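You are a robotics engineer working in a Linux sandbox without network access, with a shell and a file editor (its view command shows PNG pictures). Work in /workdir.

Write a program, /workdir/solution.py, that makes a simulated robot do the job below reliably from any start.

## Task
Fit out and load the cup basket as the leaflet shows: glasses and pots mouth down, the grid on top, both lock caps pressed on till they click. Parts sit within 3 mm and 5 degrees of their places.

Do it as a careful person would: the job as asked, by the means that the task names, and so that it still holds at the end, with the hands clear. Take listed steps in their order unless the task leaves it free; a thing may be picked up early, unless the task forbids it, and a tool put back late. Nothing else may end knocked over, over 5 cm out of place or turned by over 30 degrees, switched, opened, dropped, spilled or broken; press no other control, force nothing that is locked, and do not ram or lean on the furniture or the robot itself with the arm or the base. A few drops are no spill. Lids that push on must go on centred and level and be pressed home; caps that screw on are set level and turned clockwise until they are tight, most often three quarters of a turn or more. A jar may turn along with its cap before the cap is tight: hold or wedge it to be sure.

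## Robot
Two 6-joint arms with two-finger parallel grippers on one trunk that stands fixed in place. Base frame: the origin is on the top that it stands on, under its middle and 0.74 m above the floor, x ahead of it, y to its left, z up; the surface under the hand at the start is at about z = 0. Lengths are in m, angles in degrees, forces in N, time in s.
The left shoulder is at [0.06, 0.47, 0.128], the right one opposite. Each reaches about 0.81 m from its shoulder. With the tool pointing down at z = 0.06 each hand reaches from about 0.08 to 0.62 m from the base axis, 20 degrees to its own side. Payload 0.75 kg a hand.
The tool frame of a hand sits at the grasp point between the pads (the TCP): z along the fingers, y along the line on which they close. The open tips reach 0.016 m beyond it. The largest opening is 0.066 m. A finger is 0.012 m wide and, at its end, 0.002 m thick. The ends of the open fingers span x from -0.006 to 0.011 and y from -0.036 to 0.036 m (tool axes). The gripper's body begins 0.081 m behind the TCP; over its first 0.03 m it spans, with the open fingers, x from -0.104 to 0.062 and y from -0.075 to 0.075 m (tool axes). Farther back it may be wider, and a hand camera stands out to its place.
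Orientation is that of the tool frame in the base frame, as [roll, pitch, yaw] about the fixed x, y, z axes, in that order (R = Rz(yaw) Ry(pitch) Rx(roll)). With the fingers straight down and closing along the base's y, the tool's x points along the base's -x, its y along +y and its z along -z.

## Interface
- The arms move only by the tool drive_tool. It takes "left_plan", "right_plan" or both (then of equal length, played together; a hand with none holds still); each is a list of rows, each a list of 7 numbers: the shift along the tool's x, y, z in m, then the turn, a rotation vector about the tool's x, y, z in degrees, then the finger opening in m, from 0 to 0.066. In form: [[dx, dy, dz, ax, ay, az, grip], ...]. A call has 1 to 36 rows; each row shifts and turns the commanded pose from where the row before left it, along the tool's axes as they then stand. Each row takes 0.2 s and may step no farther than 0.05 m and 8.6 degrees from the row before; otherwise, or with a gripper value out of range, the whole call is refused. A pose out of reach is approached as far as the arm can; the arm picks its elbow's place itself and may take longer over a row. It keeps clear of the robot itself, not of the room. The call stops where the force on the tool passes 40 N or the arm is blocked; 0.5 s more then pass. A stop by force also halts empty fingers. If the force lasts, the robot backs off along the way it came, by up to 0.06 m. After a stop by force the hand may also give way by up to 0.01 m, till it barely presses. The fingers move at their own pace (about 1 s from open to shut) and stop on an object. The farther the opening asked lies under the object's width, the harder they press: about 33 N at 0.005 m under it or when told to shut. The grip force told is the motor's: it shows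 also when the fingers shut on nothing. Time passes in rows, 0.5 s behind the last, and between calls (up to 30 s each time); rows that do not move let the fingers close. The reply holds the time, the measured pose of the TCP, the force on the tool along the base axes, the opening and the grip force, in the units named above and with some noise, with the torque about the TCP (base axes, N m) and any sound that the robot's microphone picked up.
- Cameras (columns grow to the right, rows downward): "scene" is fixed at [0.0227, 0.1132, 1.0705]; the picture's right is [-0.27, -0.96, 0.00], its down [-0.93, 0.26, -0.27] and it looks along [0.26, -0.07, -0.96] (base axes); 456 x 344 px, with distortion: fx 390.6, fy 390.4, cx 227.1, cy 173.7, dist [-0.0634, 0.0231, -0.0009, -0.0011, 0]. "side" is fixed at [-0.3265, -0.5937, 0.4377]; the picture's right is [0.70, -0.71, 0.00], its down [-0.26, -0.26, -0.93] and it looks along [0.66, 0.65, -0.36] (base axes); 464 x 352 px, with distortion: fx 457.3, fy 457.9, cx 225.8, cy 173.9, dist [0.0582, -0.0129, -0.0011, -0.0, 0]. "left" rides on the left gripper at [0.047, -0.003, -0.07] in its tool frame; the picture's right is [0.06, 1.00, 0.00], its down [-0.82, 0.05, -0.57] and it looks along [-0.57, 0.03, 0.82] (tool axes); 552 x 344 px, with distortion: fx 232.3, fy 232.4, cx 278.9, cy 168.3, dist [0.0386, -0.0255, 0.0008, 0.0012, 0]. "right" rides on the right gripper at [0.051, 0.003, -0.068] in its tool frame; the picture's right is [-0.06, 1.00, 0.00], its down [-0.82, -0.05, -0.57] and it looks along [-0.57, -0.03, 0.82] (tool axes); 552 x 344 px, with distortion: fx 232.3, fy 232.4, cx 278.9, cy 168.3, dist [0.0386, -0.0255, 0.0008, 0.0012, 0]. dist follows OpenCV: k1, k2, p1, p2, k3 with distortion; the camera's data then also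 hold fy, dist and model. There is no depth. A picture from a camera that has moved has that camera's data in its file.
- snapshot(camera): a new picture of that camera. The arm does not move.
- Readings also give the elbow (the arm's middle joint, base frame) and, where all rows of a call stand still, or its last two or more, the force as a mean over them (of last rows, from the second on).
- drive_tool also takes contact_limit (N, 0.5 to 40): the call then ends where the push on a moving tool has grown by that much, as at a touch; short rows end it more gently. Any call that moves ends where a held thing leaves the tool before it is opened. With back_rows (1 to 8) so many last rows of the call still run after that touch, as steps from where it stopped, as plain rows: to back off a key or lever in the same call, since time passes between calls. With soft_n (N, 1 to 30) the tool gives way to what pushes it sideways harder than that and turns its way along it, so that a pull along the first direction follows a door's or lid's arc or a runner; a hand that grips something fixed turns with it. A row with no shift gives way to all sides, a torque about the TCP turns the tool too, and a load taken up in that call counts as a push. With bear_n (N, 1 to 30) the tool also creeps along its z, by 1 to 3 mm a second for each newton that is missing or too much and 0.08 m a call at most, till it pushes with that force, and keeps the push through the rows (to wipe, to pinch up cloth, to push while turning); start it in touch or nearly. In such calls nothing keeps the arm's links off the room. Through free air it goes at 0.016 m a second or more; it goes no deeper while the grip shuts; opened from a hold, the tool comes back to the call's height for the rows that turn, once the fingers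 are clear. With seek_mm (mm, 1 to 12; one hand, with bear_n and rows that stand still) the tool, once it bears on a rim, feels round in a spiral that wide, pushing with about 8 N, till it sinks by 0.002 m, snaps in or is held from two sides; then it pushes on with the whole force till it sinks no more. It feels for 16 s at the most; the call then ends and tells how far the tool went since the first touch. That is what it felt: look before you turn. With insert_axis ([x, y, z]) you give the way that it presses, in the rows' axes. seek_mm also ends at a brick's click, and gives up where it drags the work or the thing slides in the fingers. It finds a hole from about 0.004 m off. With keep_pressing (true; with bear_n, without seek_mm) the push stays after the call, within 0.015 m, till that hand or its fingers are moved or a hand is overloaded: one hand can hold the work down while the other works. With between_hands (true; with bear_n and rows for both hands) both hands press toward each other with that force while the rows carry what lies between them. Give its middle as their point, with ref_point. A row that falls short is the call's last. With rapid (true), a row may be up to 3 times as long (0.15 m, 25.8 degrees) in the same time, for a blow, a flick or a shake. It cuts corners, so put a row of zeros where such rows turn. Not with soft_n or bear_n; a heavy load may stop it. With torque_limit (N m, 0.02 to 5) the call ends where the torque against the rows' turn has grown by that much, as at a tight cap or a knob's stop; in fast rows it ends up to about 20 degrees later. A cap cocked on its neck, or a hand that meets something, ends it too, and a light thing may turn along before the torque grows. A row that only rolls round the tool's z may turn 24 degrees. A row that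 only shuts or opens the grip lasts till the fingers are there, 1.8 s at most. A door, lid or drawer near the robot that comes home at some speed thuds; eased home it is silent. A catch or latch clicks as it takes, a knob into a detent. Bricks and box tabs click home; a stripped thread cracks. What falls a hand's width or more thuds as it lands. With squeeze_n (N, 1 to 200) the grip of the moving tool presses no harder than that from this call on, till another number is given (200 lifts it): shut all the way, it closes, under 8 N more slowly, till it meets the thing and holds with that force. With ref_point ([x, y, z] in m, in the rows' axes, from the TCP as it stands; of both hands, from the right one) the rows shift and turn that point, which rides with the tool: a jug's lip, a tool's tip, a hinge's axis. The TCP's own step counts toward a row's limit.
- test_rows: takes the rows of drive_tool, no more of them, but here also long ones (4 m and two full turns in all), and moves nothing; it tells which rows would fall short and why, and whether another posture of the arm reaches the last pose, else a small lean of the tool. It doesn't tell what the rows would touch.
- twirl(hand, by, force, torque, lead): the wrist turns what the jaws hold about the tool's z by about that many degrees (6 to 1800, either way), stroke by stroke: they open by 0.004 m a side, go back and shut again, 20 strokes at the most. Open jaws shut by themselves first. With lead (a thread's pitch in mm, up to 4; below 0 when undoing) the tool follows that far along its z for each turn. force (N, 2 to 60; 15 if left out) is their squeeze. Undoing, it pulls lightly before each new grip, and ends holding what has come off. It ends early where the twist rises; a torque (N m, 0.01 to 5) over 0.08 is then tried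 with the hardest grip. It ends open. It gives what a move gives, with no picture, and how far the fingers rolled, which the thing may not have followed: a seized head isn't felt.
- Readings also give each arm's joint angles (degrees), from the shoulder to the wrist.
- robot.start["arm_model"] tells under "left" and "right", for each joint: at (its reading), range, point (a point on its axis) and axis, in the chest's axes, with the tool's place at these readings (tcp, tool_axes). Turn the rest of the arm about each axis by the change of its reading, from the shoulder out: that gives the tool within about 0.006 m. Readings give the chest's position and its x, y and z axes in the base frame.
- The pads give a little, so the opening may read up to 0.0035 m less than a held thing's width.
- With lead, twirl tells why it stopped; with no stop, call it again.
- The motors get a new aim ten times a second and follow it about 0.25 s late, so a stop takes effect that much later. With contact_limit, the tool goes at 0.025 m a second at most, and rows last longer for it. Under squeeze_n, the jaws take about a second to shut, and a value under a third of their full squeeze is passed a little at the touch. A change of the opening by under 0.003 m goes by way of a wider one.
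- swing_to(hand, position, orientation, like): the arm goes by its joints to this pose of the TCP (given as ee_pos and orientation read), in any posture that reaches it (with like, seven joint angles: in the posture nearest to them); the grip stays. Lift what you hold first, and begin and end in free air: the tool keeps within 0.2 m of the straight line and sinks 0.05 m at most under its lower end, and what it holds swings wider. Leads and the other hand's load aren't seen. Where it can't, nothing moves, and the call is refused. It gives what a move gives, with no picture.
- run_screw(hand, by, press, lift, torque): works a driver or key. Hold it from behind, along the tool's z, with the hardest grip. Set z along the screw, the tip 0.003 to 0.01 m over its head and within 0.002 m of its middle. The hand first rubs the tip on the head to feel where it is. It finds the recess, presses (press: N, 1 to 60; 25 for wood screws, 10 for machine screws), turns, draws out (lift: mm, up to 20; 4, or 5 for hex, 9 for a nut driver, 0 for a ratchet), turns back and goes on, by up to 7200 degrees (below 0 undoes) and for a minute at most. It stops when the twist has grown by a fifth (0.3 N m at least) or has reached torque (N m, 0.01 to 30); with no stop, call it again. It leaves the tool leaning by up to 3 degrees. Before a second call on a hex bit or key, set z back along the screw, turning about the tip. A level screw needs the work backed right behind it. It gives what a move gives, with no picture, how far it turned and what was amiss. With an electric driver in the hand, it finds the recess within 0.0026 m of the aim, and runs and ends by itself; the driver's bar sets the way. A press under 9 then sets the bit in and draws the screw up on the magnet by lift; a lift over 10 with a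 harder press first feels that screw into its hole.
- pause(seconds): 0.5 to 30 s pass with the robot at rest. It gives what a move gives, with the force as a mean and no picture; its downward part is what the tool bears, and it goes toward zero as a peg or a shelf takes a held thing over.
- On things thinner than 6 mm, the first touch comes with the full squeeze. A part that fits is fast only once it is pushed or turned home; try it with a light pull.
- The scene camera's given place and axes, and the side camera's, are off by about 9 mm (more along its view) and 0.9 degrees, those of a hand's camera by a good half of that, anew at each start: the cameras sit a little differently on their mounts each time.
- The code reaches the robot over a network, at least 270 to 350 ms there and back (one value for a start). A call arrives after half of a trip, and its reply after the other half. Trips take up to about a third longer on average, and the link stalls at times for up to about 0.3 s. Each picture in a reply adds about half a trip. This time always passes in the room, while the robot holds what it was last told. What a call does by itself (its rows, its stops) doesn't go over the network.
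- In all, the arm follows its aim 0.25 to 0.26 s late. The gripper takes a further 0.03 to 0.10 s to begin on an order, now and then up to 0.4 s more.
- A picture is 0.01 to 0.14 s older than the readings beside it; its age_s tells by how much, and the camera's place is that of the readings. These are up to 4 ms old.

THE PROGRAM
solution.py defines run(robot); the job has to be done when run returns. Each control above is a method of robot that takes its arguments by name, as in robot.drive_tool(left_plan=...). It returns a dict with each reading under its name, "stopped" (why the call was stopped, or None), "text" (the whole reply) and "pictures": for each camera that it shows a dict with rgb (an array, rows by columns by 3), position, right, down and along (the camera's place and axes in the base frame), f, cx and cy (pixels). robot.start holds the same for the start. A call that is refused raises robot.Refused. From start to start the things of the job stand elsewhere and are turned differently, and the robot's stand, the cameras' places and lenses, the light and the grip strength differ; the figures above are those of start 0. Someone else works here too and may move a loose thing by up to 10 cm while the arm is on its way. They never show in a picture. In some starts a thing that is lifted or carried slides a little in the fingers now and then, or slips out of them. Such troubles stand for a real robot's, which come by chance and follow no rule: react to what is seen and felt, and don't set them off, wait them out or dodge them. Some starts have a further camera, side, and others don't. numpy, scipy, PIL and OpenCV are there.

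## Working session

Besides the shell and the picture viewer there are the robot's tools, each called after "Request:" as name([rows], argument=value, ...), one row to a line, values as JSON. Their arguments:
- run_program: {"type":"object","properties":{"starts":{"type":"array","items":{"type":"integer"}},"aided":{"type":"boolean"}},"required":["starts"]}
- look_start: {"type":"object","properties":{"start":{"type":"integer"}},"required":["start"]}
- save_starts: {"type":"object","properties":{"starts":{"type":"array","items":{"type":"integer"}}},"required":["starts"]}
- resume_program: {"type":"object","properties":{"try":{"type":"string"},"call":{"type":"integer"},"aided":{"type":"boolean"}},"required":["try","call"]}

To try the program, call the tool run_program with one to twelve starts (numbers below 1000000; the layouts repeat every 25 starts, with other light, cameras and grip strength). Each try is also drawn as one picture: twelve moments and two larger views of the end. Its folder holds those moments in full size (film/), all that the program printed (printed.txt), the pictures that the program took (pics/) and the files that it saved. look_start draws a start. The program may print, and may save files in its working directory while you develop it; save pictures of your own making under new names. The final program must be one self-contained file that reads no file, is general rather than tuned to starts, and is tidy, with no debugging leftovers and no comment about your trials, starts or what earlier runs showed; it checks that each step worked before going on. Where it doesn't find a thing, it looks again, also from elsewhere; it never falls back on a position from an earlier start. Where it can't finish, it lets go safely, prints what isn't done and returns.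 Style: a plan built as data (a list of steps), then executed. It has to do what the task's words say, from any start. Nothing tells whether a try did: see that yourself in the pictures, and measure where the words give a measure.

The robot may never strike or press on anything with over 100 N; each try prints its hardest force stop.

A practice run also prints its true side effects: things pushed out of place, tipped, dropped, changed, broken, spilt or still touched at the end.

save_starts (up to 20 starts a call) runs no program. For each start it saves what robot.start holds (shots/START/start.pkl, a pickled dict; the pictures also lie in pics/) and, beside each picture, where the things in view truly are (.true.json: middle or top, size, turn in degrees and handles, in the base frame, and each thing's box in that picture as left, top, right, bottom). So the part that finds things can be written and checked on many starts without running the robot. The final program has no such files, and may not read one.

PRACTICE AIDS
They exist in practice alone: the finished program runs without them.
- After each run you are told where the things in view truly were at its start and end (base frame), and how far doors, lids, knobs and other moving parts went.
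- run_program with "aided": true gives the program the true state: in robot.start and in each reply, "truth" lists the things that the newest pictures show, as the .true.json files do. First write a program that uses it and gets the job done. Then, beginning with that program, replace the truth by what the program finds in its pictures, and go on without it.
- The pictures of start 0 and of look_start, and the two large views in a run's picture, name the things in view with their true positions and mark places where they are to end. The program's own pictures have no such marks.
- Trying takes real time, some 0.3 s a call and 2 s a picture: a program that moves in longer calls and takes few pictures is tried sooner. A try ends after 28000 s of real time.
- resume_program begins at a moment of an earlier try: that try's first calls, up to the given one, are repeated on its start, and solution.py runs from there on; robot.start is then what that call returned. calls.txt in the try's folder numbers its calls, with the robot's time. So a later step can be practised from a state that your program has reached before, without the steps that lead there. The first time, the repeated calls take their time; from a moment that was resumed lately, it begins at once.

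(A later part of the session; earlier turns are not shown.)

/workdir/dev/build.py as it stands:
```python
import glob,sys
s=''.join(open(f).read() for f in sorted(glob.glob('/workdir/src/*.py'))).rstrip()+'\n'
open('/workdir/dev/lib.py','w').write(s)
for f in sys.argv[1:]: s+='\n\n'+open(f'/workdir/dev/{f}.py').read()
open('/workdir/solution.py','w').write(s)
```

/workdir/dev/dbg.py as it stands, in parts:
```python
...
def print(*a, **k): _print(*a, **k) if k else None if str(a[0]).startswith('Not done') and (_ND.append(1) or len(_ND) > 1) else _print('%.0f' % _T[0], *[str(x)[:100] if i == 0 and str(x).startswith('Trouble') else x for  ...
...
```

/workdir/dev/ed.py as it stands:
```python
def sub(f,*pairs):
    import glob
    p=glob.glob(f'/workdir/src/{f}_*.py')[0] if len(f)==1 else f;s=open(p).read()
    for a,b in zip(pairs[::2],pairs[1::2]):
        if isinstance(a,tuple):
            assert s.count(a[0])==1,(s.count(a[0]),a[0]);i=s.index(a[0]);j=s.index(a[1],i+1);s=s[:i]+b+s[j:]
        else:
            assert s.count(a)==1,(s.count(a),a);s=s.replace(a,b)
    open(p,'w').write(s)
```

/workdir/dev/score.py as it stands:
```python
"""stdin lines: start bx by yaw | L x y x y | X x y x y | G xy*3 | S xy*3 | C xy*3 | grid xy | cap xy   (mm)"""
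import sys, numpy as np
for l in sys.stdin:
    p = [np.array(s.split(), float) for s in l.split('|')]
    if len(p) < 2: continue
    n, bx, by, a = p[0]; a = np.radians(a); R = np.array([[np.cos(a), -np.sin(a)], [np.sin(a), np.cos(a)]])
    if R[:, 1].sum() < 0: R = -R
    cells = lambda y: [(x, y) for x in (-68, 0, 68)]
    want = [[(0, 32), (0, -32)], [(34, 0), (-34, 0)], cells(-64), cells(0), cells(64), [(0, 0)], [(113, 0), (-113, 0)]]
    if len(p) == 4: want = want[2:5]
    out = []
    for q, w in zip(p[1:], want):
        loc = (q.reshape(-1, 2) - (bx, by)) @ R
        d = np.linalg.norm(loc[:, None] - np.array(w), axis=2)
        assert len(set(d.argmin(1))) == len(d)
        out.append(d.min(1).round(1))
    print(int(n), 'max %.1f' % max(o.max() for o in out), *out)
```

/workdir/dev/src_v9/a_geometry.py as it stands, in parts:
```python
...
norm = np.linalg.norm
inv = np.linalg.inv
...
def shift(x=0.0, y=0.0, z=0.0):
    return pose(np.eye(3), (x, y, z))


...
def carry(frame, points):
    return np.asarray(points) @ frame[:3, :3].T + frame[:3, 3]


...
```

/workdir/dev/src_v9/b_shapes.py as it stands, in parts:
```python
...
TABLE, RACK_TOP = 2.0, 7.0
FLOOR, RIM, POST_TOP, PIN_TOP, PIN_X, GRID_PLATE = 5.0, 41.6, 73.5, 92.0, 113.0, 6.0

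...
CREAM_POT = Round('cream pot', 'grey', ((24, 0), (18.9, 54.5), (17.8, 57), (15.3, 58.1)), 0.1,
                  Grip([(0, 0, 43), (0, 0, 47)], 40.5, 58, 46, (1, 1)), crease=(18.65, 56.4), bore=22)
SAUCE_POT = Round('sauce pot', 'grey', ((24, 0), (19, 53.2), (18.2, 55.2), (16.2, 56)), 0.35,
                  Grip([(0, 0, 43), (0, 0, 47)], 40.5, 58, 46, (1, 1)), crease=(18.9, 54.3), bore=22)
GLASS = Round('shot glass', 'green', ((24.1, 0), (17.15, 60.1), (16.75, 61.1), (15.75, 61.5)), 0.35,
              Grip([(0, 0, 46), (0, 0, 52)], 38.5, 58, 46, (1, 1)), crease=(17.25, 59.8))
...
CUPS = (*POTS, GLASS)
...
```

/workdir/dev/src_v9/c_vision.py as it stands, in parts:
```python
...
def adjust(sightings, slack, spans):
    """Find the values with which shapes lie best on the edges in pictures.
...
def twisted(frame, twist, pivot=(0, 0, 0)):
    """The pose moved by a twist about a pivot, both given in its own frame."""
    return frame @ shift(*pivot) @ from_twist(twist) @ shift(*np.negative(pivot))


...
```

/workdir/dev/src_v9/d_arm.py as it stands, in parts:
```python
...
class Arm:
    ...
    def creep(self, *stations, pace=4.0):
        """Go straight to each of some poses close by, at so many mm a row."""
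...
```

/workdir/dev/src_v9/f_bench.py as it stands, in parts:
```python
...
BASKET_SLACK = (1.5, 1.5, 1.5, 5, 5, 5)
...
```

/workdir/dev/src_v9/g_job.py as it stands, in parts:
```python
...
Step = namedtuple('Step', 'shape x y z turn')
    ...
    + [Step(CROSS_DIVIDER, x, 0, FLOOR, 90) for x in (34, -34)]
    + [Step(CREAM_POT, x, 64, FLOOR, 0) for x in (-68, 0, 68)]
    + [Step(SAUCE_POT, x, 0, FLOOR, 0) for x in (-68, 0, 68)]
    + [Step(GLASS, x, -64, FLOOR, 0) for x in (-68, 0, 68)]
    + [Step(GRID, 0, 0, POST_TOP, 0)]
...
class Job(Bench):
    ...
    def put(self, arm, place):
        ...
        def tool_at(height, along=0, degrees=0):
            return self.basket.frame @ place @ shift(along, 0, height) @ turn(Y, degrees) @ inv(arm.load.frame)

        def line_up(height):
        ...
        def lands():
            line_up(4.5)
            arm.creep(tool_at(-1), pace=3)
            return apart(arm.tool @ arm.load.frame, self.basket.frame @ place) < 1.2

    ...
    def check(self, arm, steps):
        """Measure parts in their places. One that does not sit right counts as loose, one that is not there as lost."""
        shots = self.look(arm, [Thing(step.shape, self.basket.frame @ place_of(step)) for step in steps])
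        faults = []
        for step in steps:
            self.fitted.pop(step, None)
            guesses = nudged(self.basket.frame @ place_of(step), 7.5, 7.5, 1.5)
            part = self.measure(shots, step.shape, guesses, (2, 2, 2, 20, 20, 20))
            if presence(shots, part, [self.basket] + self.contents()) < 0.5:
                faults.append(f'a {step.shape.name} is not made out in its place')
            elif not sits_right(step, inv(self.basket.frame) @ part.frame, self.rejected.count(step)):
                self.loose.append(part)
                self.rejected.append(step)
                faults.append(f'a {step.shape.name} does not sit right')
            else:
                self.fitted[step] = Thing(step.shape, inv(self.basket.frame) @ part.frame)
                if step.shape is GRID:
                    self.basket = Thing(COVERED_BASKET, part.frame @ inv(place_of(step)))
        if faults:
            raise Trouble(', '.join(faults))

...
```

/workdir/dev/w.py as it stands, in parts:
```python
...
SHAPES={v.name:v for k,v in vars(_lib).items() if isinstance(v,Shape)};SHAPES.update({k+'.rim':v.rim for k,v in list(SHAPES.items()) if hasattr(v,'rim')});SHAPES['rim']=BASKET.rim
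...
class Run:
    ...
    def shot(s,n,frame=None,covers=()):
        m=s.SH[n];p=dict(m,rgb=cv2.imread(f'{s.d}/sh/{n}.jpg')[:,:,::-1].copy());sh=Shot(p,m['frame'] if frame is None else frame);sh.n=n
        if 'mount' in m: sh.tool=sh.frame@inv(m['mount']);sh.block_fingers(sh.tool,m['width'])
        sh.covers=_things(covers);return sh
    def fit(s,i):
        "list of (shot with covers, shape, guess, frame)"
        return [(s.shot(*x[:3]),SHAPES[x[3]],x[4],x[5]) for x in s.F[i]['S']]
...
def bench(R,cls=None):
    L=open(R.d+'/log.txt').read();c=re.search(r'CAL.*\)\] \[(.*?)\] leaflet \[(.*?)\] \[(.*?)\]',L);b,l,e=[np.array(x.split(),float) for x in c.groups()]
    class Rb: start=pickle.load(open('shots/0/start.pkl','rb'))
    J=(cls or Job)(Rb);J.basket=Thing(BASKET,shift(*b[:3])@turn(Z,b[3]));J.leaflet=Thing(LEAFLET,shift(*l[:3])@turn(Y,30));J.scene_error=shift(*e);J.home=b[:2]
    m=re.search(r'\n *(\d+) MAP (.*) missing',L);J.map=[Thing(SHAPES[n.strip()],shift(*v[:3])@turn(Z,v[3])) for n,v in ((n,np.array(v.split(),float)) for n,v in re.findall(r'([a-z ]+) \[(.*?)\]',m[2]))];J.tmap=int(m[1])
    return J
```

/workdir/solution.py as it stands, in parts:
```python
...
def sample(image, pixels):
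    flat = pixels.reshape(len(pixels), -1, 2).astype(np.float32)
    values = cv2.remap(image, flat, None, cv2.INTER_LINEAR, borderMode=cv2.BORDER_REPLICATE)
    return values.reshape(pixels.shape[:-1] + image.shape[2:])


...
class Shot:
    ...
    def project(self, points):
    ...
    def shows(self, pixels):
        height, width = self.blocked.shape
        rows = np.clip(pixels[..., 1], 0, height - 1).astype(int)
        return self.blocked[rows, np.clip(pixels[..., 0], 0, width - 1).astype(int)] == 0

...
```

```bash
cd /workdir && python3 dev/build.py && cat > dev/p2.py <<'EOF'
from w import *
import collections
res=collections.defaultdict(list)
V={'now':((2,2,2,20,20,20),0),'z.3':((2,2,.3,20,20,20),.5),'z.1t5':((2,2,.1,5,5,20),.5),'z.1t20':((2,2,.1,20,20,20),.5),'z.1t2':((2,2,.1,2,2,20),.5)}
for d in sorted(glob.glob('runs/037_*')+glob.glob('runs/040_*')+glob.glob('runs/043_*')+glob.glob('runs/049_*')):
    R=Run(d[5:]);C=[(i,f) for i,f in enumerate(R.F) if f['who']=='check' and SHAPES[f['S'][1][3]] in CUPS]
    cnt=collections.Counter(f['t'] for i,f in C);ref={}
    for i,f in C[::2]:
        rel=inv(f['S'][0][5])@f['S'][1][5];key=tuple(np.round(rel[:2,3]/(68,64)).astype(int));pl=shift(key[0]*68,key[1]*64,FLOOR)
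        if cnt[f['t']]<=2: ref[key]=carry(inv(pl)@rel,45*Z)[:2];continue
        if key not in ref: continue
        S=R.fit(i);b=S[0][2];shape=S[1][1]
        for name,(sl,dz) in V.items():
            g=S[1][2]@shift(z=dz)
            ba=lambda v:twisted(b,v[:6]);pa=lambda v:twisted(g,v[6:])
            si=[(S[0][0],S[0][1],ba,[]),(S[1][0],shape,pa,[])]+[(s[0],shape,lambda v:b@inv(ba(v))@pa(v),[]) for s in S[2:]]
            v,fo,vi=adjust(si,np.r_[BASKET_SLACK,sl],(5,4,3,2,1.5));e=inv(pl)@inv(ba(v))@pa(v)
            res[shape.name,name].append(np.r_[carry(e,45*Z)[:2]-ref[key],e[2,3],norm(carry(e,45*Z)[:2]),fo[1:].sum()/vi[1:].sum()])
for k,v in sorted(res.items()):
    v=np.array(v);n=norm(v[:,:2],axis=1);print(k,len(v),'mean',v.mean(0),'sd',v.std(0)[:3],'diff pct',np.percentile(n,(50,90,99,100)),'>2.1:',(v[:,3]>2.1).sum())
EOF
./py dev/p2.py
```

```text
('cream pot', 'now') 108 mean [0.13 0.14 0.2  0.78 0.95] sd [0.14 0.18 0.15] diff pct [0.25 0.44 0.61 0.64] >2.1: 0
('cream pot', 'z.1t2') 108 mean [0.13 0.1  0.29 0.78 0.95] sd [0.14 0.18 0.12] diff pct [0.23 0.41 0.63 0.67] >2.1: 0
('cream pot', 'z.1t20') 108 mean [0.14 0.09 0.29 0.77 0.95] sd [0.15 0.17 0.12] diff pct [0.24 0.41 0.63 0.66] >2.1: 0
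('cream pot', 'z.1t5') 108 mean [0.13 0.09 0.29 0.78 0.95] sd [0.14 0.17 0.12] diff pct [0.23 0.4  0.63 0.68] >2.1: 0
('cream pot', 'z.3') 108 mean [0.13 0.12 0.24 0.77 0.95] sd [0.14 0.18 0.12] diff pct [0.25 0.42 0.63 0.65] >2.1: 0
('sauce pot', 'now') 108 mean [0.08 0.23 0.46 0.83 0.9 ] sd [0.17 0.23 0.13] diff pct [0.33 0.59 0.74 0.75] >2.1: 0
('sauce pot', 'z.1t2') 108 mean [0.07 0.24 0.5  0.83 0.89] sd [0.15 0.24 0.08] diff pct [0.32 0.6  0.73 0.8 ] >2.1: 0
('sauce pot', 'z.1t20') 108 mean [0.08 0.23 0.48 0.83 0.9 ] sd [0.16 0.23 0.08] diff pct [0.32 0.58 0.75 0.77] >2.1: 0
('sauce pot', 'z.1t5') 108 mean [0.07 0.24 0.49 0.83 0.9 ] sd [0.15 0.24 0.08] diff pct [0.32 0.6  0.74 0.82] >2.1: 0
('sauce pot', 'z.3') 108 mean [0.08 0.23 0.47 0.83 0.9 ] sd [0.17 0.23 0.11] diff pct [0.33 0.59 0.75 0.76] >2.1: 0
('shot glass', 'now') 116 mean [0.22 0.36 0.63 0.96 0.73] sd [0.51 0.28 0.67] diff pct [0.52 0.92 2.3  2.56] >2.1: 3
('shot glass', 'z.1t2') 116 mean [0.13 0.36 0.56 0.97 0.71] sd [0.39 0.2  0.15] diff pct [0.53 0.84 0.96 1.02] >2.1: 1
('shot glass', 'z.1t20') 116 mean [0.16 0.34 0.59 0.95 0.73] sd [0.41 0.21 0.15] diff pct [0.52 0.86 1.04 1.21] >2.1: 0
('shot glass', 'z.1t5') 116 mean [0.14 0.36 0.57 0.97 0.71] sd [0.39 0.2  0.15] diff pct [0.53 0.83 0.98 1.04] >2.1: 2
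('shot glass', 'z.3') 116 mean [0.16 0.34 0.67 0.95 0.74] sd [0.39 0.22 0.24] diff pct [0.5  0.83 1.02 1.19] >2.1: 1
```

```bash
cd /workdir && sed -i "s/^V=.*/V={'z.4':((2,2,.4,20,20,20),0),'z.25':((2,2,.25,20,20,20),0)}/; s/if key not in ref: continue/if key not in ref or f['S'][1][3]!='shot glass': continue/" dev/p2.py && ./py dev/p2.py
```

```text
('shot glass', 'z.25') 116 mean [0.21 0.38 0.36 0.98 0.72] sd [0.47 0.23 0.26] diff pct [0.59 0.97 1.25 1.31] >2.1: 2
('shot glass', 'z.4') 116 mean [0.21 0.36 0.47 0.97 0.73] sd [0.47 0.23 0.39] diff pct [0.56 0.99 1.44 1.6 ] >2.1: 2
```

```bash
cd /workdir && cat > /tmp/e7.py <<'EOF'
from ed import sub
sub('b','''FLOOR, RIM, POST_TOP, PIN_TOP, PIN_X, GRID_PLATE = 5.0, 41.6,''','''FLOOR, CUP_SEAT, RIM, POST_TOP, PIN_TOP, PIN_X, GRID_PLATE = 5.0, 5.5, 41.6,''')
sub('g',
'Step(CREAM_POT, x, 64, FLOOR, 0)','Step(CREAM_POT, x, 64, CUP_SEAT, 0)',
'Step(SAUCE_POT, x, 0, FLOOR, 0)','Step(SAUCE_POT, x, 0, CUP_SEAT, 0)',
'Step(GLASS, x, -64, FLOOR, 0)','Step(GLASS, x, -64, CUP_SEAT, 0)',
'''            line_up(4.5)
            arm.creep(tool_at(-1), pace=3)
''','''            line_up(4)
            arm.creep(tool_at(-1.5), pace=3)
''',
'guesses, (2, 2, 2, 20, 20, 20))','guesses, (2, 2, 0.2 if step.shape in CUPS else 2, 20, 20, 20))')
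EOF
./py /tmp/e7.py; python3 dev/build.py; python3 dev/lint.py; python3 dev/build.py dbg
```

```text
unused def run
local edges {'eye'}
local width_at {'point'}
undefined set()
2069 lines; >120: 0 >130: 0
```

Request:
run_program(starts=[150,151,152,153,154,160,161,162,163,164,165,167], aided=true)

```text
start 150: the program ran to its end; ended at 1236 s after 719 calls; force stops 0; side effects: none; picture: runs/051_start150/film.png
truly, at the start (base frame, m): 
truly, at the end (base frame, m): cup basket middle [0.294, 0.063, 0.048], turned 75.0 degrees; long divider middle [0.325, 0.054, 0.03], turned -105.0 degrees; cross divider middle [0.286, 0.029, 0.03], turned -15.0 degrees; long divider middle [0.264, 0.071, 0.03], turned -105.0 degrees; cross divider middle [0.303, 0.095, 0.03], turned -15.0 degrees; shot glass middle [0.25, 0.145, 0.038], turned 148.0 degrees; shot glass middle [0.232, 0.08, 0.038], turned 53.0 degrees; shot glass middle [0.215, 0.013, 0.038], turned 136.0 degrees; sauce pot middle [0.312, 0.129, 0.035], turned 27.0 degrees; sauce pot middle [0.277, -0.002, 0.035], turned -69.0 degrees; sauce pot middle [0.294, 0.063, 0.035], turned 69.0 degrees; cream pot middle [0.357, 0.047, 0.036], turned -175.0 degrees; cream pot middle [0.373, 0.113, 0.036], turned 44.0 degrees; cream pot middle [0.339, -0.019, 0.036], turned 93.0 degrees; cover grid middle [0.294, 0.063, 0.091], turned -105.0 degrees; lock cap middle [0.265, -0.047, 0.091], turned 136.0 degrees
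354 Trouble: the right arm stopped: stopped in row 9 (right hand): the held thing left the tool; the com
634 Trouble: the right arm stopped: stopped in row 8 (right hand): the held thing left the tool; the com
1236 end t=1236 cpu=142 shots=249

start 151: the program ran to its end; ended at 1083 s after 642 calls; force stops 0; side effects: none; picture: runs/051_start151/film.png
truly, at the start (base frame, m): 
truly, at the end (base frame, m): cup basket middle [0.354, -0.02, 0.048], turned 84.0 degrees; long divider middle [0.386, -0.023, 0.03], turned -96.0 degrees; cross divider middle [0.351, -0.054, 0.03], turned -6.0 degrees; long divider middle [0.322, -0.016, 0.03], turned -96.0 degrees; cross divider middle [0.357, 0.014, 0.03], turned -6.0 degrees; shot glass middle [0.297, 0.055, 0.038], turned 47.0 degrees; shot glass middle [0.29, -0.013, 0.038], turned 122.0 degrees; shot glass middle [0.284, -0.08, 0.038], turned -146.0 degrees; sauce pot middle [0.361, 0.049, 0.035], turned 113.0 degrees; sauce pot middle [0.354, -0.02, 0.035], turned 77.0 degrees; sauce pot middle [0.347, -0.087, 0.035], turned -112.0 degrees; cream pot middle [0.425, 0.042, 0.036], turned 140.0 degrees; cream pot middle [0.411, -0.094, 0.036], turned 147.0 degrees; cream pot middle [0.416, -0.026, 0.036], turned 85.0 degrees; cover grid middle [0.354, -0.02, 0.091], turned -96.0 degrees; lock cap middle [0.342, -0.132, 0.091], turned 25.0 degrees
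229 slide [ 0. 30.]
1083 end t=1083 cpu=78 shots=221

start 152: the program ran to its end; ended at 1046 s after 610 calls; force stops 0; side effects: none; picture: runs/051_start152/film.png
truly, at the start (base frame, m): 
truly, at the end (base frame, m): cup basket middle [0.413, -0.059, 0.048], turned -95.0 degrees; long divider middle [0.381, -0.056, 0.03], turned -95.0 degrees; cross divider middle [0.41, -0.093, 0.03], turned -5.0 degrees; long divider middle [0.445, -0.062, 0.03], turned -95.0 degrees; cross divider middle [0.416, -0.026, 0.03], turned -5.0 degrees; shot glass middle [0.355, 0.014, 0.038], turned 98.0 degrees; shot glass middle [0.349, -0.053, 0.038], turned 72.0 degrees; shot glass middle [0.344, -0.12, 0.038], turned -23.0 degrees; sauce pot middle [0.419, 0.008, 0.035], turned 66.0 degrees; sauce pot middle [0.406, -0.127, 0.035], turned 67.0 degrees; sauce pot middle [0.413, -0.059, 0.035], turned -157.0 degrees; cream pot middle [0.47, -0.132, 0.036], turned 35.0 degrees; cream pot middle [0.483, 0.003, 0.036], turned 90.0 degrees; cream pot middle [0.475, -0.065, 0.036], turned 112.0 degrees; cover grid middle [0.413, -0.059, 0.091], turned 85.0 degrees; lock cap middle [0.402, -0.171, 0.091], turned -100.0 degrees
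216 slide [-60.  60.]
387 slide [ 51. -57.]
1046 end t=1046 cpu=55 shots=220

start 153: the program ran to its end; ended at 2289 s after 1013 calls; force stops 0; side effects: none; picture: runs/051_start153/film.png
truly, at the start (base frame, m): 
truly, at the end (base frame, m): cup basket middle [0.357, 0.057, 0.048], turned 5.0 degrees; long divider middle [0.354, 0.089, 0.03], turned 5.0 degrees; cross divider middle [0.391, 0.06, 0.03], turned -85.0 degrees; long divider middle [0.361, 0.025, 0.03], turned 5.0 degrees; cross divider middle [0.323, 0.053, 0.03], turned -85.0 degrees; shot glass middle [0.363, -0.007, 0.038], turned 131.0 degrees; shot glass middle [0.295, -0.013, 0.038], turned -179.0 degrees; shot glass middle [0.43, -0.001, 0.038], turned 71.0 degrees; sauce pot middle [0.29, 0.052, 0.035], turned 53.0 degrees; sauce pot middle [0.424, 0.063, 0.035], turned -19.0 degrees; sauce pot middle [0.358, 0.057, 0.035], turned 113.0 degrees; cream pot middle [0.352, 0.12, 0.036], turned 168.0 degrees; cream pot middle [0.283, 0.115, 0.036], turned 130.0 degrees; cream pot middle [0.419, 0.127, 0.036], turned 52.0 degrees; cover grid middle [0.358, 0.056, 0.091], turned 5.0 degrees; lock cap middle [0.469, 0.068, 0.091], turned 152.0 degrees
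594 Trouble: the right arm stopped: stopped in row 9 (right hand): the held thing left the tool; the com
1273 Trouble: the sauce pot is not where it was.
2289 end t=2289 cpu=528 shots=388

start 154: the program ran to its end; ended at 1056 s after 627 calls; force stops 0; side effects: none; picture: runs/051_start154/film.png
truly, at the start (base frame, m): 
truly, at the end (base frame, m): cup basket middle [0.371, 0.059, 0.048], turned -78.0 degrees; long divider middle [0.403, 0.066, 0.03], turned -78.0 degrees; cross divider middle [0.379, 0.026, 0.03], turned 12.0 degrees; long divider middle [0.34, 0.052, 0.03], turned -78.0 degrees; cross divider middle [0.365, 0.092, 0.03], turned -168.0 degrees; shot glass middle [0.295, 0.112, 0.038], turned 19.0 degrees; shot glass middle [0.309, 0.047, 0.038], turned 93.0 degrees; shot glass middle [0.323, -0.02, 0.038], turned 37.0 degrees; sauce pot middle [0.386, -0.006, 0.035], turned 153.0 degrees; sauce pot middle [0.372, 0.059, 0.035], turned 79.0 degrees; sauce pot middle [0.357, 0.126, 0.035], turned 155.0 degrees; cream pot middle [0.434, 0.073, 0.036], turned 98.0 degrees; cream pot middle [0.42, 0.138, 0.036], turned 78.0 degrees; cream pot middle [0.447, 0.006, 0.036], turned 125.0 degrees; cover grid middle [0.372, 0.059, 0.091], turned -78.0 degrees; lock cap middle [0.348, 0.17, 0.091], turned -43.0 degrees
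364 Trouble: the cream pot is not where it was.
1056 end t=1056 cpu=67 shots=223

start 160: the program ran to its end; ended at 910 s after 562 calls; force stops 0; side effects: none; picture: runs/051_start160/film.png
truly, at the start (base frame, m): cup basket middle [0.384, 0.018, 0.048], turned 93.0 degrees; long divider middle [0.462, 0.312, 0.03], turned -106.0 degrees; cross divider middle [0.52, 0.296, 0.03], turned -106.0 degrees; long divider middle [0.491, 0.304, 0.03], turned -106.0 degrees; cross divider middle [0.549, 0.288, 0.03], turned -106.0 degrees; shot glass middle [0.229, -0.075, 0.033], turned 57.0 degrees; shot glass middle [0.38, -0.351, 0.033], turned 88.0 degrees; shot glass middle [0.478, -0.257, 0.033], turned 90.0 degrees; sauce pot middle [0.244, -0.225, 0.03], turned 68.0 degrees; sauce pot middle [0.395, -0.191, 0.03], turned 85.0 degrees; sauce pot middle [0.488, -0.343, 0.03], turned 57.0 degrees; cream pot middle [0.266, -0.369, 0.031], turned 63.0 degrees; cream pot middle [0.367, -0.271, 0.031], turned 99.0 degrees; cream pot middle [0.468, -0.165, 0.031], turned 115.0 degrees; cover grid middle [0.257, 0.328, 0.017], turned -3.0 degrees; lock cap middle [0.232, -0.294, 0.011], turned -75.0 degrees
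truly, at the end (base frame, m): cup basket middle [0.384, 0.017, 0.048], turned 94.0 degrees; long divider middle [0.416, 0.018, 0.03], turned -86.0 degrees; cross divider middle [0.387, -0.018, 0.03], turned 4.0 degrees; long divider middle [0.352, 0.014, 0.03], turned -86.0 degrees; cross divider middle [0.383, 0.05, 0.03], turned 4.0 degrees; shot glass middle [0.324, -0.056, 0.038], turned -179.0 degrees; shot glass middle [0.316, 0.081, 0.038], turned 108.0 degrees; shot glass middle [0.32, 0.013, 0.038], turned 79.0 degrees; sauce pot middle [0.38, 0.085, 0.035], turned 70.0 degrees; sauce pot middle [0.385, 0.017, 0.035], turned 74.0 degrees; sauce pot middle [0.387, -0.051, 0.035], turned 58.0 degrees; cream pot middle [0.444, 0.089, 0.036], turned 22.0 degrees; cream pot middle [0.448, 0.021, 0.036], turned 43.0 degrees; cream pot middle [0.452, -0.048, 0.036], turned 164.0 degrees; cover grid middle [0.384, 0.016, 0.091], turned -86.0 degrees; lock cap middle [0.391, -0.096, 0.091], turned -25.0 degrees
910 end t=910 cpu=55 shots=207

start 161: the program ran to its end; ended at 1062 s after 649 calls; force stops 0; side effects: none; picture: runs/051_start161/film.png
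truly, at the start (base frame, m): 
truly, at the end (base frame, m): cup basket middle [0.392, -0.052, 0.048], turned -94.0 degrees; long divider middle [0.424, -0.055, 0.03], turned -94.0 degrees; cross divider middle [0.39, -0.086, 0.03], turned -4.0 degrees; long divider middle [0.36, -0.05, 0.03], turned -94.0 degrees; cross divider middle [0.394, -0.018, 0.03], turned -4.0 degrees; shot glass middle [0.328, -0.047, 0.038], turned 45.0 degrees; shot glass middle [0.333, 0.021, 0.038], turned 112.0 degrees; shot glass middle [0.323, -0.114, 0.038], turned -13.0 degrees; sauce pot middle [0.396, 0.017, 0.035], turned 93.0 degrees; sauce pot middle [0.388, -0.118, 0.035], turned 114.0 degrees; sauce pot middle [0.393, -0.051, 0.035], turned -168.0 degrees; cream pot middle [0.462, 0.013, 0.036], turned 119.0 degrees; cream pot middle [0.452, -0.123, 0.036], turned 174.0 degrees; cream pot middle [0.456, -0.055, 0.036], turned 49.0 degrees; cover grid middle [0.392, -0.052, 0.091], turned -94.0 degrees; lock cap middle [0.384, -0.164, 0.091], turned -160.0 degrees
206 slide [-20.  61.]
359 slide [ 12. -56.]
828 Trouble: a shot glass does not sit right.
1062 end t=1062 cpu=60 shots=246

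start 162: the program ran to its end; ended at 1048 s after 616 calls; force stops 0; side effects: none; picture: runs/051_start162/film.png
truly, at the start (base frame, m): 
truly, at the end (base frame, m): cup basket middle [0.379, -0.039, 0.048], turned -92.0 degrees; long divider middle [0.411, -0.041, 0.03], turned -92.0 degrees; cross divider middle [0.378, -0.074, 0.03], turned -2.0 degrees; long divider middle [0.347, -0.039, 0.03], turned -92.0 degrees; cross divider middle [0.381, -0.006, 0.03], turned -2.0 degrees; shot glass middle [0.316, 0.031, 0.038], turned 84.0 degrees; shot glass middle [0.316, -0.036, 0.038], turned 83.0 degrees; shot glass middle [0.314, -0.105, 0.038], turned 23.0 degrees; sauce pot middle [0.38, 0.03, 0.035], turned 133.0 degrees; sauce pot middle [0.379, -0.038, 0.035], turned 38.0 degrees; sauce pot middle [0.376, -0.107, 0.035], turned -36.0 degrees; cream pot middle [0.441, -0.108, 0.036], turned 38.0 degrees; cream pot middle [0.445, 0.028, 0.036], turned 92.0 degrees; cream pot middle [0.443, -0.04, 0.036], turned 64.0 degrees; cover grid middle [0.38, -0.039, 0.091], turned -92.0 degrees; lock cap middle [0.376, -0.152, 0.091], turned 90.0 degrees
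217 slide [-19.  60.]
386 slide [ 10. -52.]
432 Trouble: the cream pot is not where it was.
1048 end t=1048 cpu=67 shots=230

start 163: the program ran to its end; ended at 1209 s after 746 calls; force stops 0; side effects: none; picture: runs/051_start163/film.png
truly, at the start (base frame, m): 
truly, at the end (base frame, m): cup basket middle [0.327, 0.033, 0.048], turned 17.0 degrees; long divider middle [0.318, 0.063, 0.03], turned 17.0 degrees; cross divider middle [0.36, 0.042, 0.03], turned -73.0 degrees; long divider middle [0.337, 0.002, 0.03], turned 17.0 degrees; cross divider middle [0.294, 0.022, 0.03], turned -73.0 degrees; shot glass middle [0.346, -0.028, 0.038], turned 88.0 degrees; shot glass middle [0.28, -0.048, 0.038], turned 157.0 degrees; shot glass middle [0.41, -0.009, 0.038], turned 155.0 degrees; sauce pot middle [0.261, 0.012, 0.035], turned 47.0 degrees; sauce pot middle [0.327, 0.033, 0.035], turned 115.0 degrees; sauce pot middle [0.392, 0.053, 0.035], turned 83.0 degrees; cream pot middle [0.244, 0.074, 0.036], turned -178.0 degrees; cream pot middle [0.309, 0.094, 0.036], turned 174.0 degrees; cream pot middle [0.374, 0.115, 0.036], turned 123.0 degrees; cover grid middle [0.326, 0.033, 0.091], turned 17.0 degrees; lock cap middle [0.219, 0.0, 0.091], turned -121.0 degrees
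552 slide [ -9. -17.]
725 Trouble: a sauce pot does not sit right.
1209 end t=1209 cpu=76 shots=264

start 164: the program ran to its end; ended at 1014 s after 608 calls; force stops 0; side effects: none; picture: runs/051_start164/film.png
truly, at the start (base frame, m): 
truly, at the end (base frame, m): cup basket middle [0.314, -0.011, 0.048], turned -84.0 degrees; long divider middle [0.346, -0.008, 0.03], turned -85.0 degrees; cross divider middle [0.318, -0.045, 0.03], turned 6.0 degrees; long divider middle [0.282, -0.014, 0.03], turned -85.0 degrees; cross divider middle [0.312, 0.022, 0.03], turned 6.0 degrees; shot glass middle [0.251, -0.017, 0.038], turned 26.0 degrees; shot glass middle [0.244, 0.051, 0.038], turned 116.0 degrees; shot glass middle [0.258, -0.084, 0.038], turned 15.0 degrees; sauce pot middle [0.307, 0.056, 0.035], turned 86.0 degrees; sauce pot middle [0.314, -0.011, 0.035], turned 32.0 degrees; sauce pot middle [0.321, -0.079, 0.035], turned -71.0 degrees; cream pot middle [0.378, -0.004, 0.036], turned 93.0 degrees; cream pot middle [0.372, 0.063, 0.036], turned 65.0 degrees; cream pot middle [0.384, -0.072, 0.036], turned -166.0 degrees; cover grid middle [0.314, -0.012, 0.091], turned -84.0 degrees; lock cap middle [0.325, -0.123, 0.091], turned -3.0 degrees
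476 Trouble: the cream pot is not where it was.
1014 end t=1014 cpu=71 shots=221

start 165: the program ran to its end; ended at 998 s after 606 calls; force stops 0; side effects: none; picture: runs/051_start165/film.png
truly, at the start (base frame, m): 
truly, at the end (base frame, m): cup basket middle [0.323, 0.008, 0.048], turned 91.0 degrees; long divider middle [0.355, 0.008, 0.03], turned 91.0 degrees; cross divider middle [0.324, -0.026, 0.03], turned -179.0 degrees; long divider middle [0.291, 0.008, 0.03], turned 91.0 degrees; cross divider middle [0.323, 0.042, 0.03], turned -179.0 degrees; shot glass middle [0.259, 0.008, 0.038], turned 54.0 degrees; shot glass middle [0.259, 0.076, 0.038], turned 116.0 degrees; shot glass middle [0.261, -0.06, 0.038], turned -159.0 degrees; sauce pot middle [0.323, 0.077, 0.035], turned 151.0 degrees; sauce pot middle [0.325, -0.059, 0.035], turned -158.0 degrees; sauce pot middle [0.323, 0.008, 0.035], turned 149.0 degrees; cream pot middle [0.387, 0.078, 0.036], turned 166.0 degrees; cream pot middle [0.388, -0.059, 0.036], turned 80.0 degrees; cream pot middle [0.387, 0.009, 0.036], turned 57.0 degrees; cover grid middle [0.323, 0.008, 0.091], turned -89.0 degrees; lock cap middle [0.324, -0.105, 0.091], turned 116.0 degrees
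321 Trouble: the cream pot is not where it was.
998 end t=998 cpu=60 shots=224

start 167: the program ran to its end; ended at 1428 s after 751 calls; force stops 0; side effects: none; picture: runs/051_start167/film.png
truly, at the start (base frame, m): 
truly, at the end (base frame, m): cup basket middle [0.425, 0.044, 0.048], turned -88.0 degrees; long divider middle [0.457, 0.045, 0.03], turned -88.0 degrees; cross divider middle [0.427, 0.009, 0.03], turned 2.0 degrees; long divider middle [0.393, 0.043, 0.03], turned -88.0 degrees; cross divider middle [0.423, 0.078, 0.03], turned -178.0 degrees; shot glass middle [0.359, 0.11, 0.038], turned 172.0 degrees; shot glass middle [0.361, 0.043, 0.038], turned 109.0 degrees; shot glass middle [0.362, -0.026, 0.038], turned -9.0 degrees; sauce pot middle [0.423, 0.112, 0.035], turned -125.0 degrees; sauce pot middle [0.425, 0.045, 0.035], turned 8.0 degrees; sauce pot middle [0.427, -0.022, 0.035], turned 103.0 degrees; cream pot middle [0.487, 0.114, 0.036], turned 163.0 degrees; cream pot middle [0.489, 0.047, 0.036], turned 144.0 degrees; cream pot middle [0.491, -0.021, 0.036], turned 105.0 degrees; cover grid middle [0.425, 0.044, 0.091], turned -88.0 degrees; lock cap middle [0.428, -0.069, 0.091], turned 101.0 degrees
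996 Trouble: the right arm stopped: stopped in row 9 (right hand): the held thing left the tool; the com
1428 end t=1428 cpu=136 shots=276
```

```bash
cd /workdir && cp -r src dev/src_v10; echo "150 294 63 75|250 145 232 80 215 13|312 129 277 -2 294 63|357 47 373 113 339 -19
151 354 -20 84|297 55 290 -13 284 -80|361 49 354 -20 347 -87|425 42 411 -94 416 -26
152 413 -59 -95|355 14 349 -53 344 -120|419 8 406 -127 413 -59|470 -132 483 3 475 -65
153 357 57 5|363 -7 295 -13 430 -1|290 52 424 63 358 57|352 120 283 115 419 127
154 371 59 -78|295 112 309 47 323 -20|386 -6 372 59 357 126|434 73 420 138 447 6
160 384 17 94|324 -56 316 81 320 13|380 85 385 17 387 -51|444 89 448 21 452 -48
161 392 -52 -94|328 -47 333 21 323 -114|396 17 388 -118 393 -51|462 13 452 -123 456 -55
162 379 -39 -92|316 31 316 -36 314 -105|380 30 379 -38 376 -107|441 -108 445 28 443 -40
163 327 33 17|346 -28 280 -48 410 -9|261 12 327 33 392 53|244 74 309 94 374 115
164 314 -11 -84|251 -17 244 51 258 -84|307 56 314 -11 321 -79|378 -4 372 63 384 -72
165 323 8 91|259 8 259 76 261 -60|323 77 325 -59 323 8|387 78 388 -59 387 9
167 425 44 -88|359 110 361 43 362 -26|423 112 425 45 427 -22|487 114 489 47 491 -21" | python3 dev/score.py; grep -c "snap" runs/051_*/log.txt | tr '\n' ' '; echo; grep "MAP\|TROUBLE\|TUMBLED\|RELAY\|STEP\|pick" runs/051_start153/log.txt | awk '$1>560' | cut -c1-420 | head -50
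```

```text
150 max 1.3 [0.3 0.5 1. ] [0.5 0.9 0. ] [1.3 1.  0.8]
151 max 1.8 [0.8 0.5 1.2] [1.4 0.  0.6] [1.1 0.6 1.8]
152 max 1.8 [0.4 0.5 1.3] [0.7 1.1 0. ] [0.9 0.4 1.8]
153 max 1.2 [0.5 0.4 0.4] [1.2 0.7 1. ] [1.  0.7 0.4]
154 max 1.7 [0.8 1.4 0.9] [1.7 1.  0.5] [0.8 1.  0.8]
160 max 1.8 [1.1 0.9 0.5] [0.8 1.  1.8] [0.9 0.5 1.7]
161 max 2.2 [0.6 0.7 1.4] [1.4 2.  1.4] [2.2 1.6 1.5]
162 max 1.7 [1.4 1.2 1.4] [1.7 1.  0.6] [1.3 1.3 1.2]
163 max 1.5 [0.4 0.7 1. ] [1.5 0.  0.1] [0.8 0.7 1.1]
164 max 1.5 [0.9 1.3 1.4] [0.6 0.  0.4] [0.5 1.5 0.8]
165 max 1.6 [1.1 1.6 1.4] [1.6 1.3 0. ] [1.5 0.2 0.1]
167 max 2.0 [0.4 1.2 1.4] [0.4 1.  2. ] [0.5 0.8 0.8]
runs/051_start150/log.txt:2 runs/051_start151/log.txt:2 runs/051_start152/log.txt:2 runs/051_start153/log.txt:2 runs/051_start154/log.txt:2 runs/051_start160/log.txt:2 runs/051_start161/log.txt:2 runs/051_start162/log.txt:2 runs/051_start163/log.txt:2 runs/051_start164/log.txt:2 runs/051_start165/log.txt:2 runs/051_start167/log.txt:2 
 566 STEP sauce pot (0, 0, 5.5, 0) cpu 46
 575   pick right sauce pot [ 363.2 -149.1    1.3   45.     0.3] lean 20 at [ 0.  0. 47.] cost 28.1
 594 TROUBLE the right arm stopped: stopped in row 9 (right hand): the held thing left the tool; the commanded pose is now the measured one
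 648 TUMBLED #343 sauce pot [124, 125, 126, 127, 128, 129] q 0.07 [90.  83.1 98.8] tilt 42
 677 TROUBLE a sauce pot is not made out in its place
1223 MAP grid [251. 318.   3.  81.] 1.00; lock cap [ 116. -158.   -1.    0.] 0.68; shot glass [175. -32.   2.   0.] 0.66; lock cap [162. 104.  -2.   0.] 0.61; shot glass [ 473. -215.    0.   -0.] 0.42; sauce pot [ 335. -134.   25.  -46.] 0.38; shot glass [ 359. -316.    1.    0.] 0.38; sauce pot [ 569. -278.   -2.    0.] 0.33 missing []
1223 STEP sauce pot (0, 0, 5.5, 0) cpu 294
1264   pick right sauce pot [ 568.9 -277.8   -1.9   90.     2.3] lean 20 at [ 0.  0. 47.] cost 30.3
1273 TROUBLE the sauce pot is not where it was
1328 TUMBLED #654 sauce pot [216, 217, 218, 219, 220, 221] q 0.05 [90.5 83.9 98.1] tilt 41
1328 TUMBLED #655 shot glass [216, 217, 218, 219, 220, 221] q 0.00 [-365.9  -18.4   28.8] tilt 0
1373 TROUBLE a sauce pot is not made out in its place
1761 MAP grid [251. 318.   3.  81.] 1.00; shot glass [174. -32.   2.  -0.] 0.68; lock cap [ 117. -158.   -1.   -0.] 0.67; lock cap [162. 100.  -2.  -0.] 0.52; shot glass [ 473. -215.    0.   -0.] 0.46; sauce pot [ 335. -134.   25.  -46.] 0.38; shot glass [ 359. -316.    1.    0.] 0.38; sauce pot [ 568. -334.   -2.    0.] 0.29 missing []
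1761 STEP sauce pot (0, 0, 5.5, 0) cpu 489
1775   pick right sauce pot [ 567.9 -333.9   -1.9   15.     1.4] lean 20 at [ 0.  0. 47.] cost 28.1
1811 STEP sauce pot (68, 0, 5.5, 0) cpu 492
1818   pick right sauce pot [ 335.3 -134.1   24.6   38.    94.5] lean 80 at [ 0.   0.  44.8] cost 50.5
1837 RELAY right [ 200. -180.    2.]
1858 STEP sauce pot (68, 0, 5.5, 0) cpu 495
1868   pick right sauce pot [ 200. -180.    2.   90.    0.] lean 35 at [ 0.  0. 47.] cost 20.6
1929 STEP shot glass (-68, -64, 5.5, 0) cpu 497
1940   pick right shot glass [ 359.3 -316.     0.7   30.     0.1] lean 0 at [ 0.  0. 46.] cost 9.2
1976 STEP shot glass (0, -64, 5.5, 0) cpu 503
1986   pick right shot glass [174.4 -32.2   1.7  75.    0.4] lean 10 at [ 0.  0. 46.] cost 10.3
2030 STEP shot glass (68, -64, 5.5, 0) cpu 508
2038   pick right shot glass [ 472.5 -214.6    0.3   30.     0.4] lean 20 at [ 0.  0. 46.] cost 12.7
2094 STEP grid (0, 0, 73.5, 0) cpu 510
2110   pick left grid [250.7 317.6   2.9 -99.4   0.4] lean 0 at [ 0.  0. 17.] cost 8.4
2156 STEP lock cap (-113.0, 0, 79.5, 0) cpu 513
2166   pick right lock cap [ 116.6 -158.5   -1.2   75.     0. ] lean 0 at [ 0.  0. 11.] cost 14.4
2211 STEP lock cap (113.0, 0, 79.5, 0) cpu 515
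2220   pick left lock cap [162.1 100.4  -1.8 -45.    0.1] lean 20 at [ 0.  0. 11.] cost 17.7
```

```bash
cd /workdir && python3 dev/build.py && cat > dev/p3.py <<'EOF'
from w import *
ims=[]
for d in sorted(glob.glob('runs/051_*')):
    R=Run(d[5:]);J=bench(R);best=None
    P=carry(J.leaflet.frame,np.stack(np.broadcast_arrays(0,np.arange(210,-210,-1.)[None],np.arange(290,0,-1.)[:,None]),-1))
    for n in range(5,150,2):
        if 'mount' not in R.SH[n]: continue
        sh=R.shot(n);px=sh.project(P[::10,::10]);sc=sh.shows(px).mean()**6/norm(sh.eye-P[145,210])
        if best is None or sc>best[0]: best=(sc,sh)
    im=sample(best[1].rgb,best[1].project(P));ims.append(np.clip(im*235/np.percentile(im,90),0,255).astype(np.uint8))
cv2.imwrite('v/a.png',np.vstack([np.hstack(ims[i:i+4]) for i in (0,4,8)])[:,:,::-1])
EOF
./py dev/p3.py; grep -n -i "truth\|start [0-9]\|trial\|debug\|open(\|pickle\|run 0" solution.py
```

```text
1385:    def in_the_open(self, shot, shape, frame):
1414:        return (frame for frame in frames if any(self.in_the_open(shot, shape, frame) for shot in shots))
```

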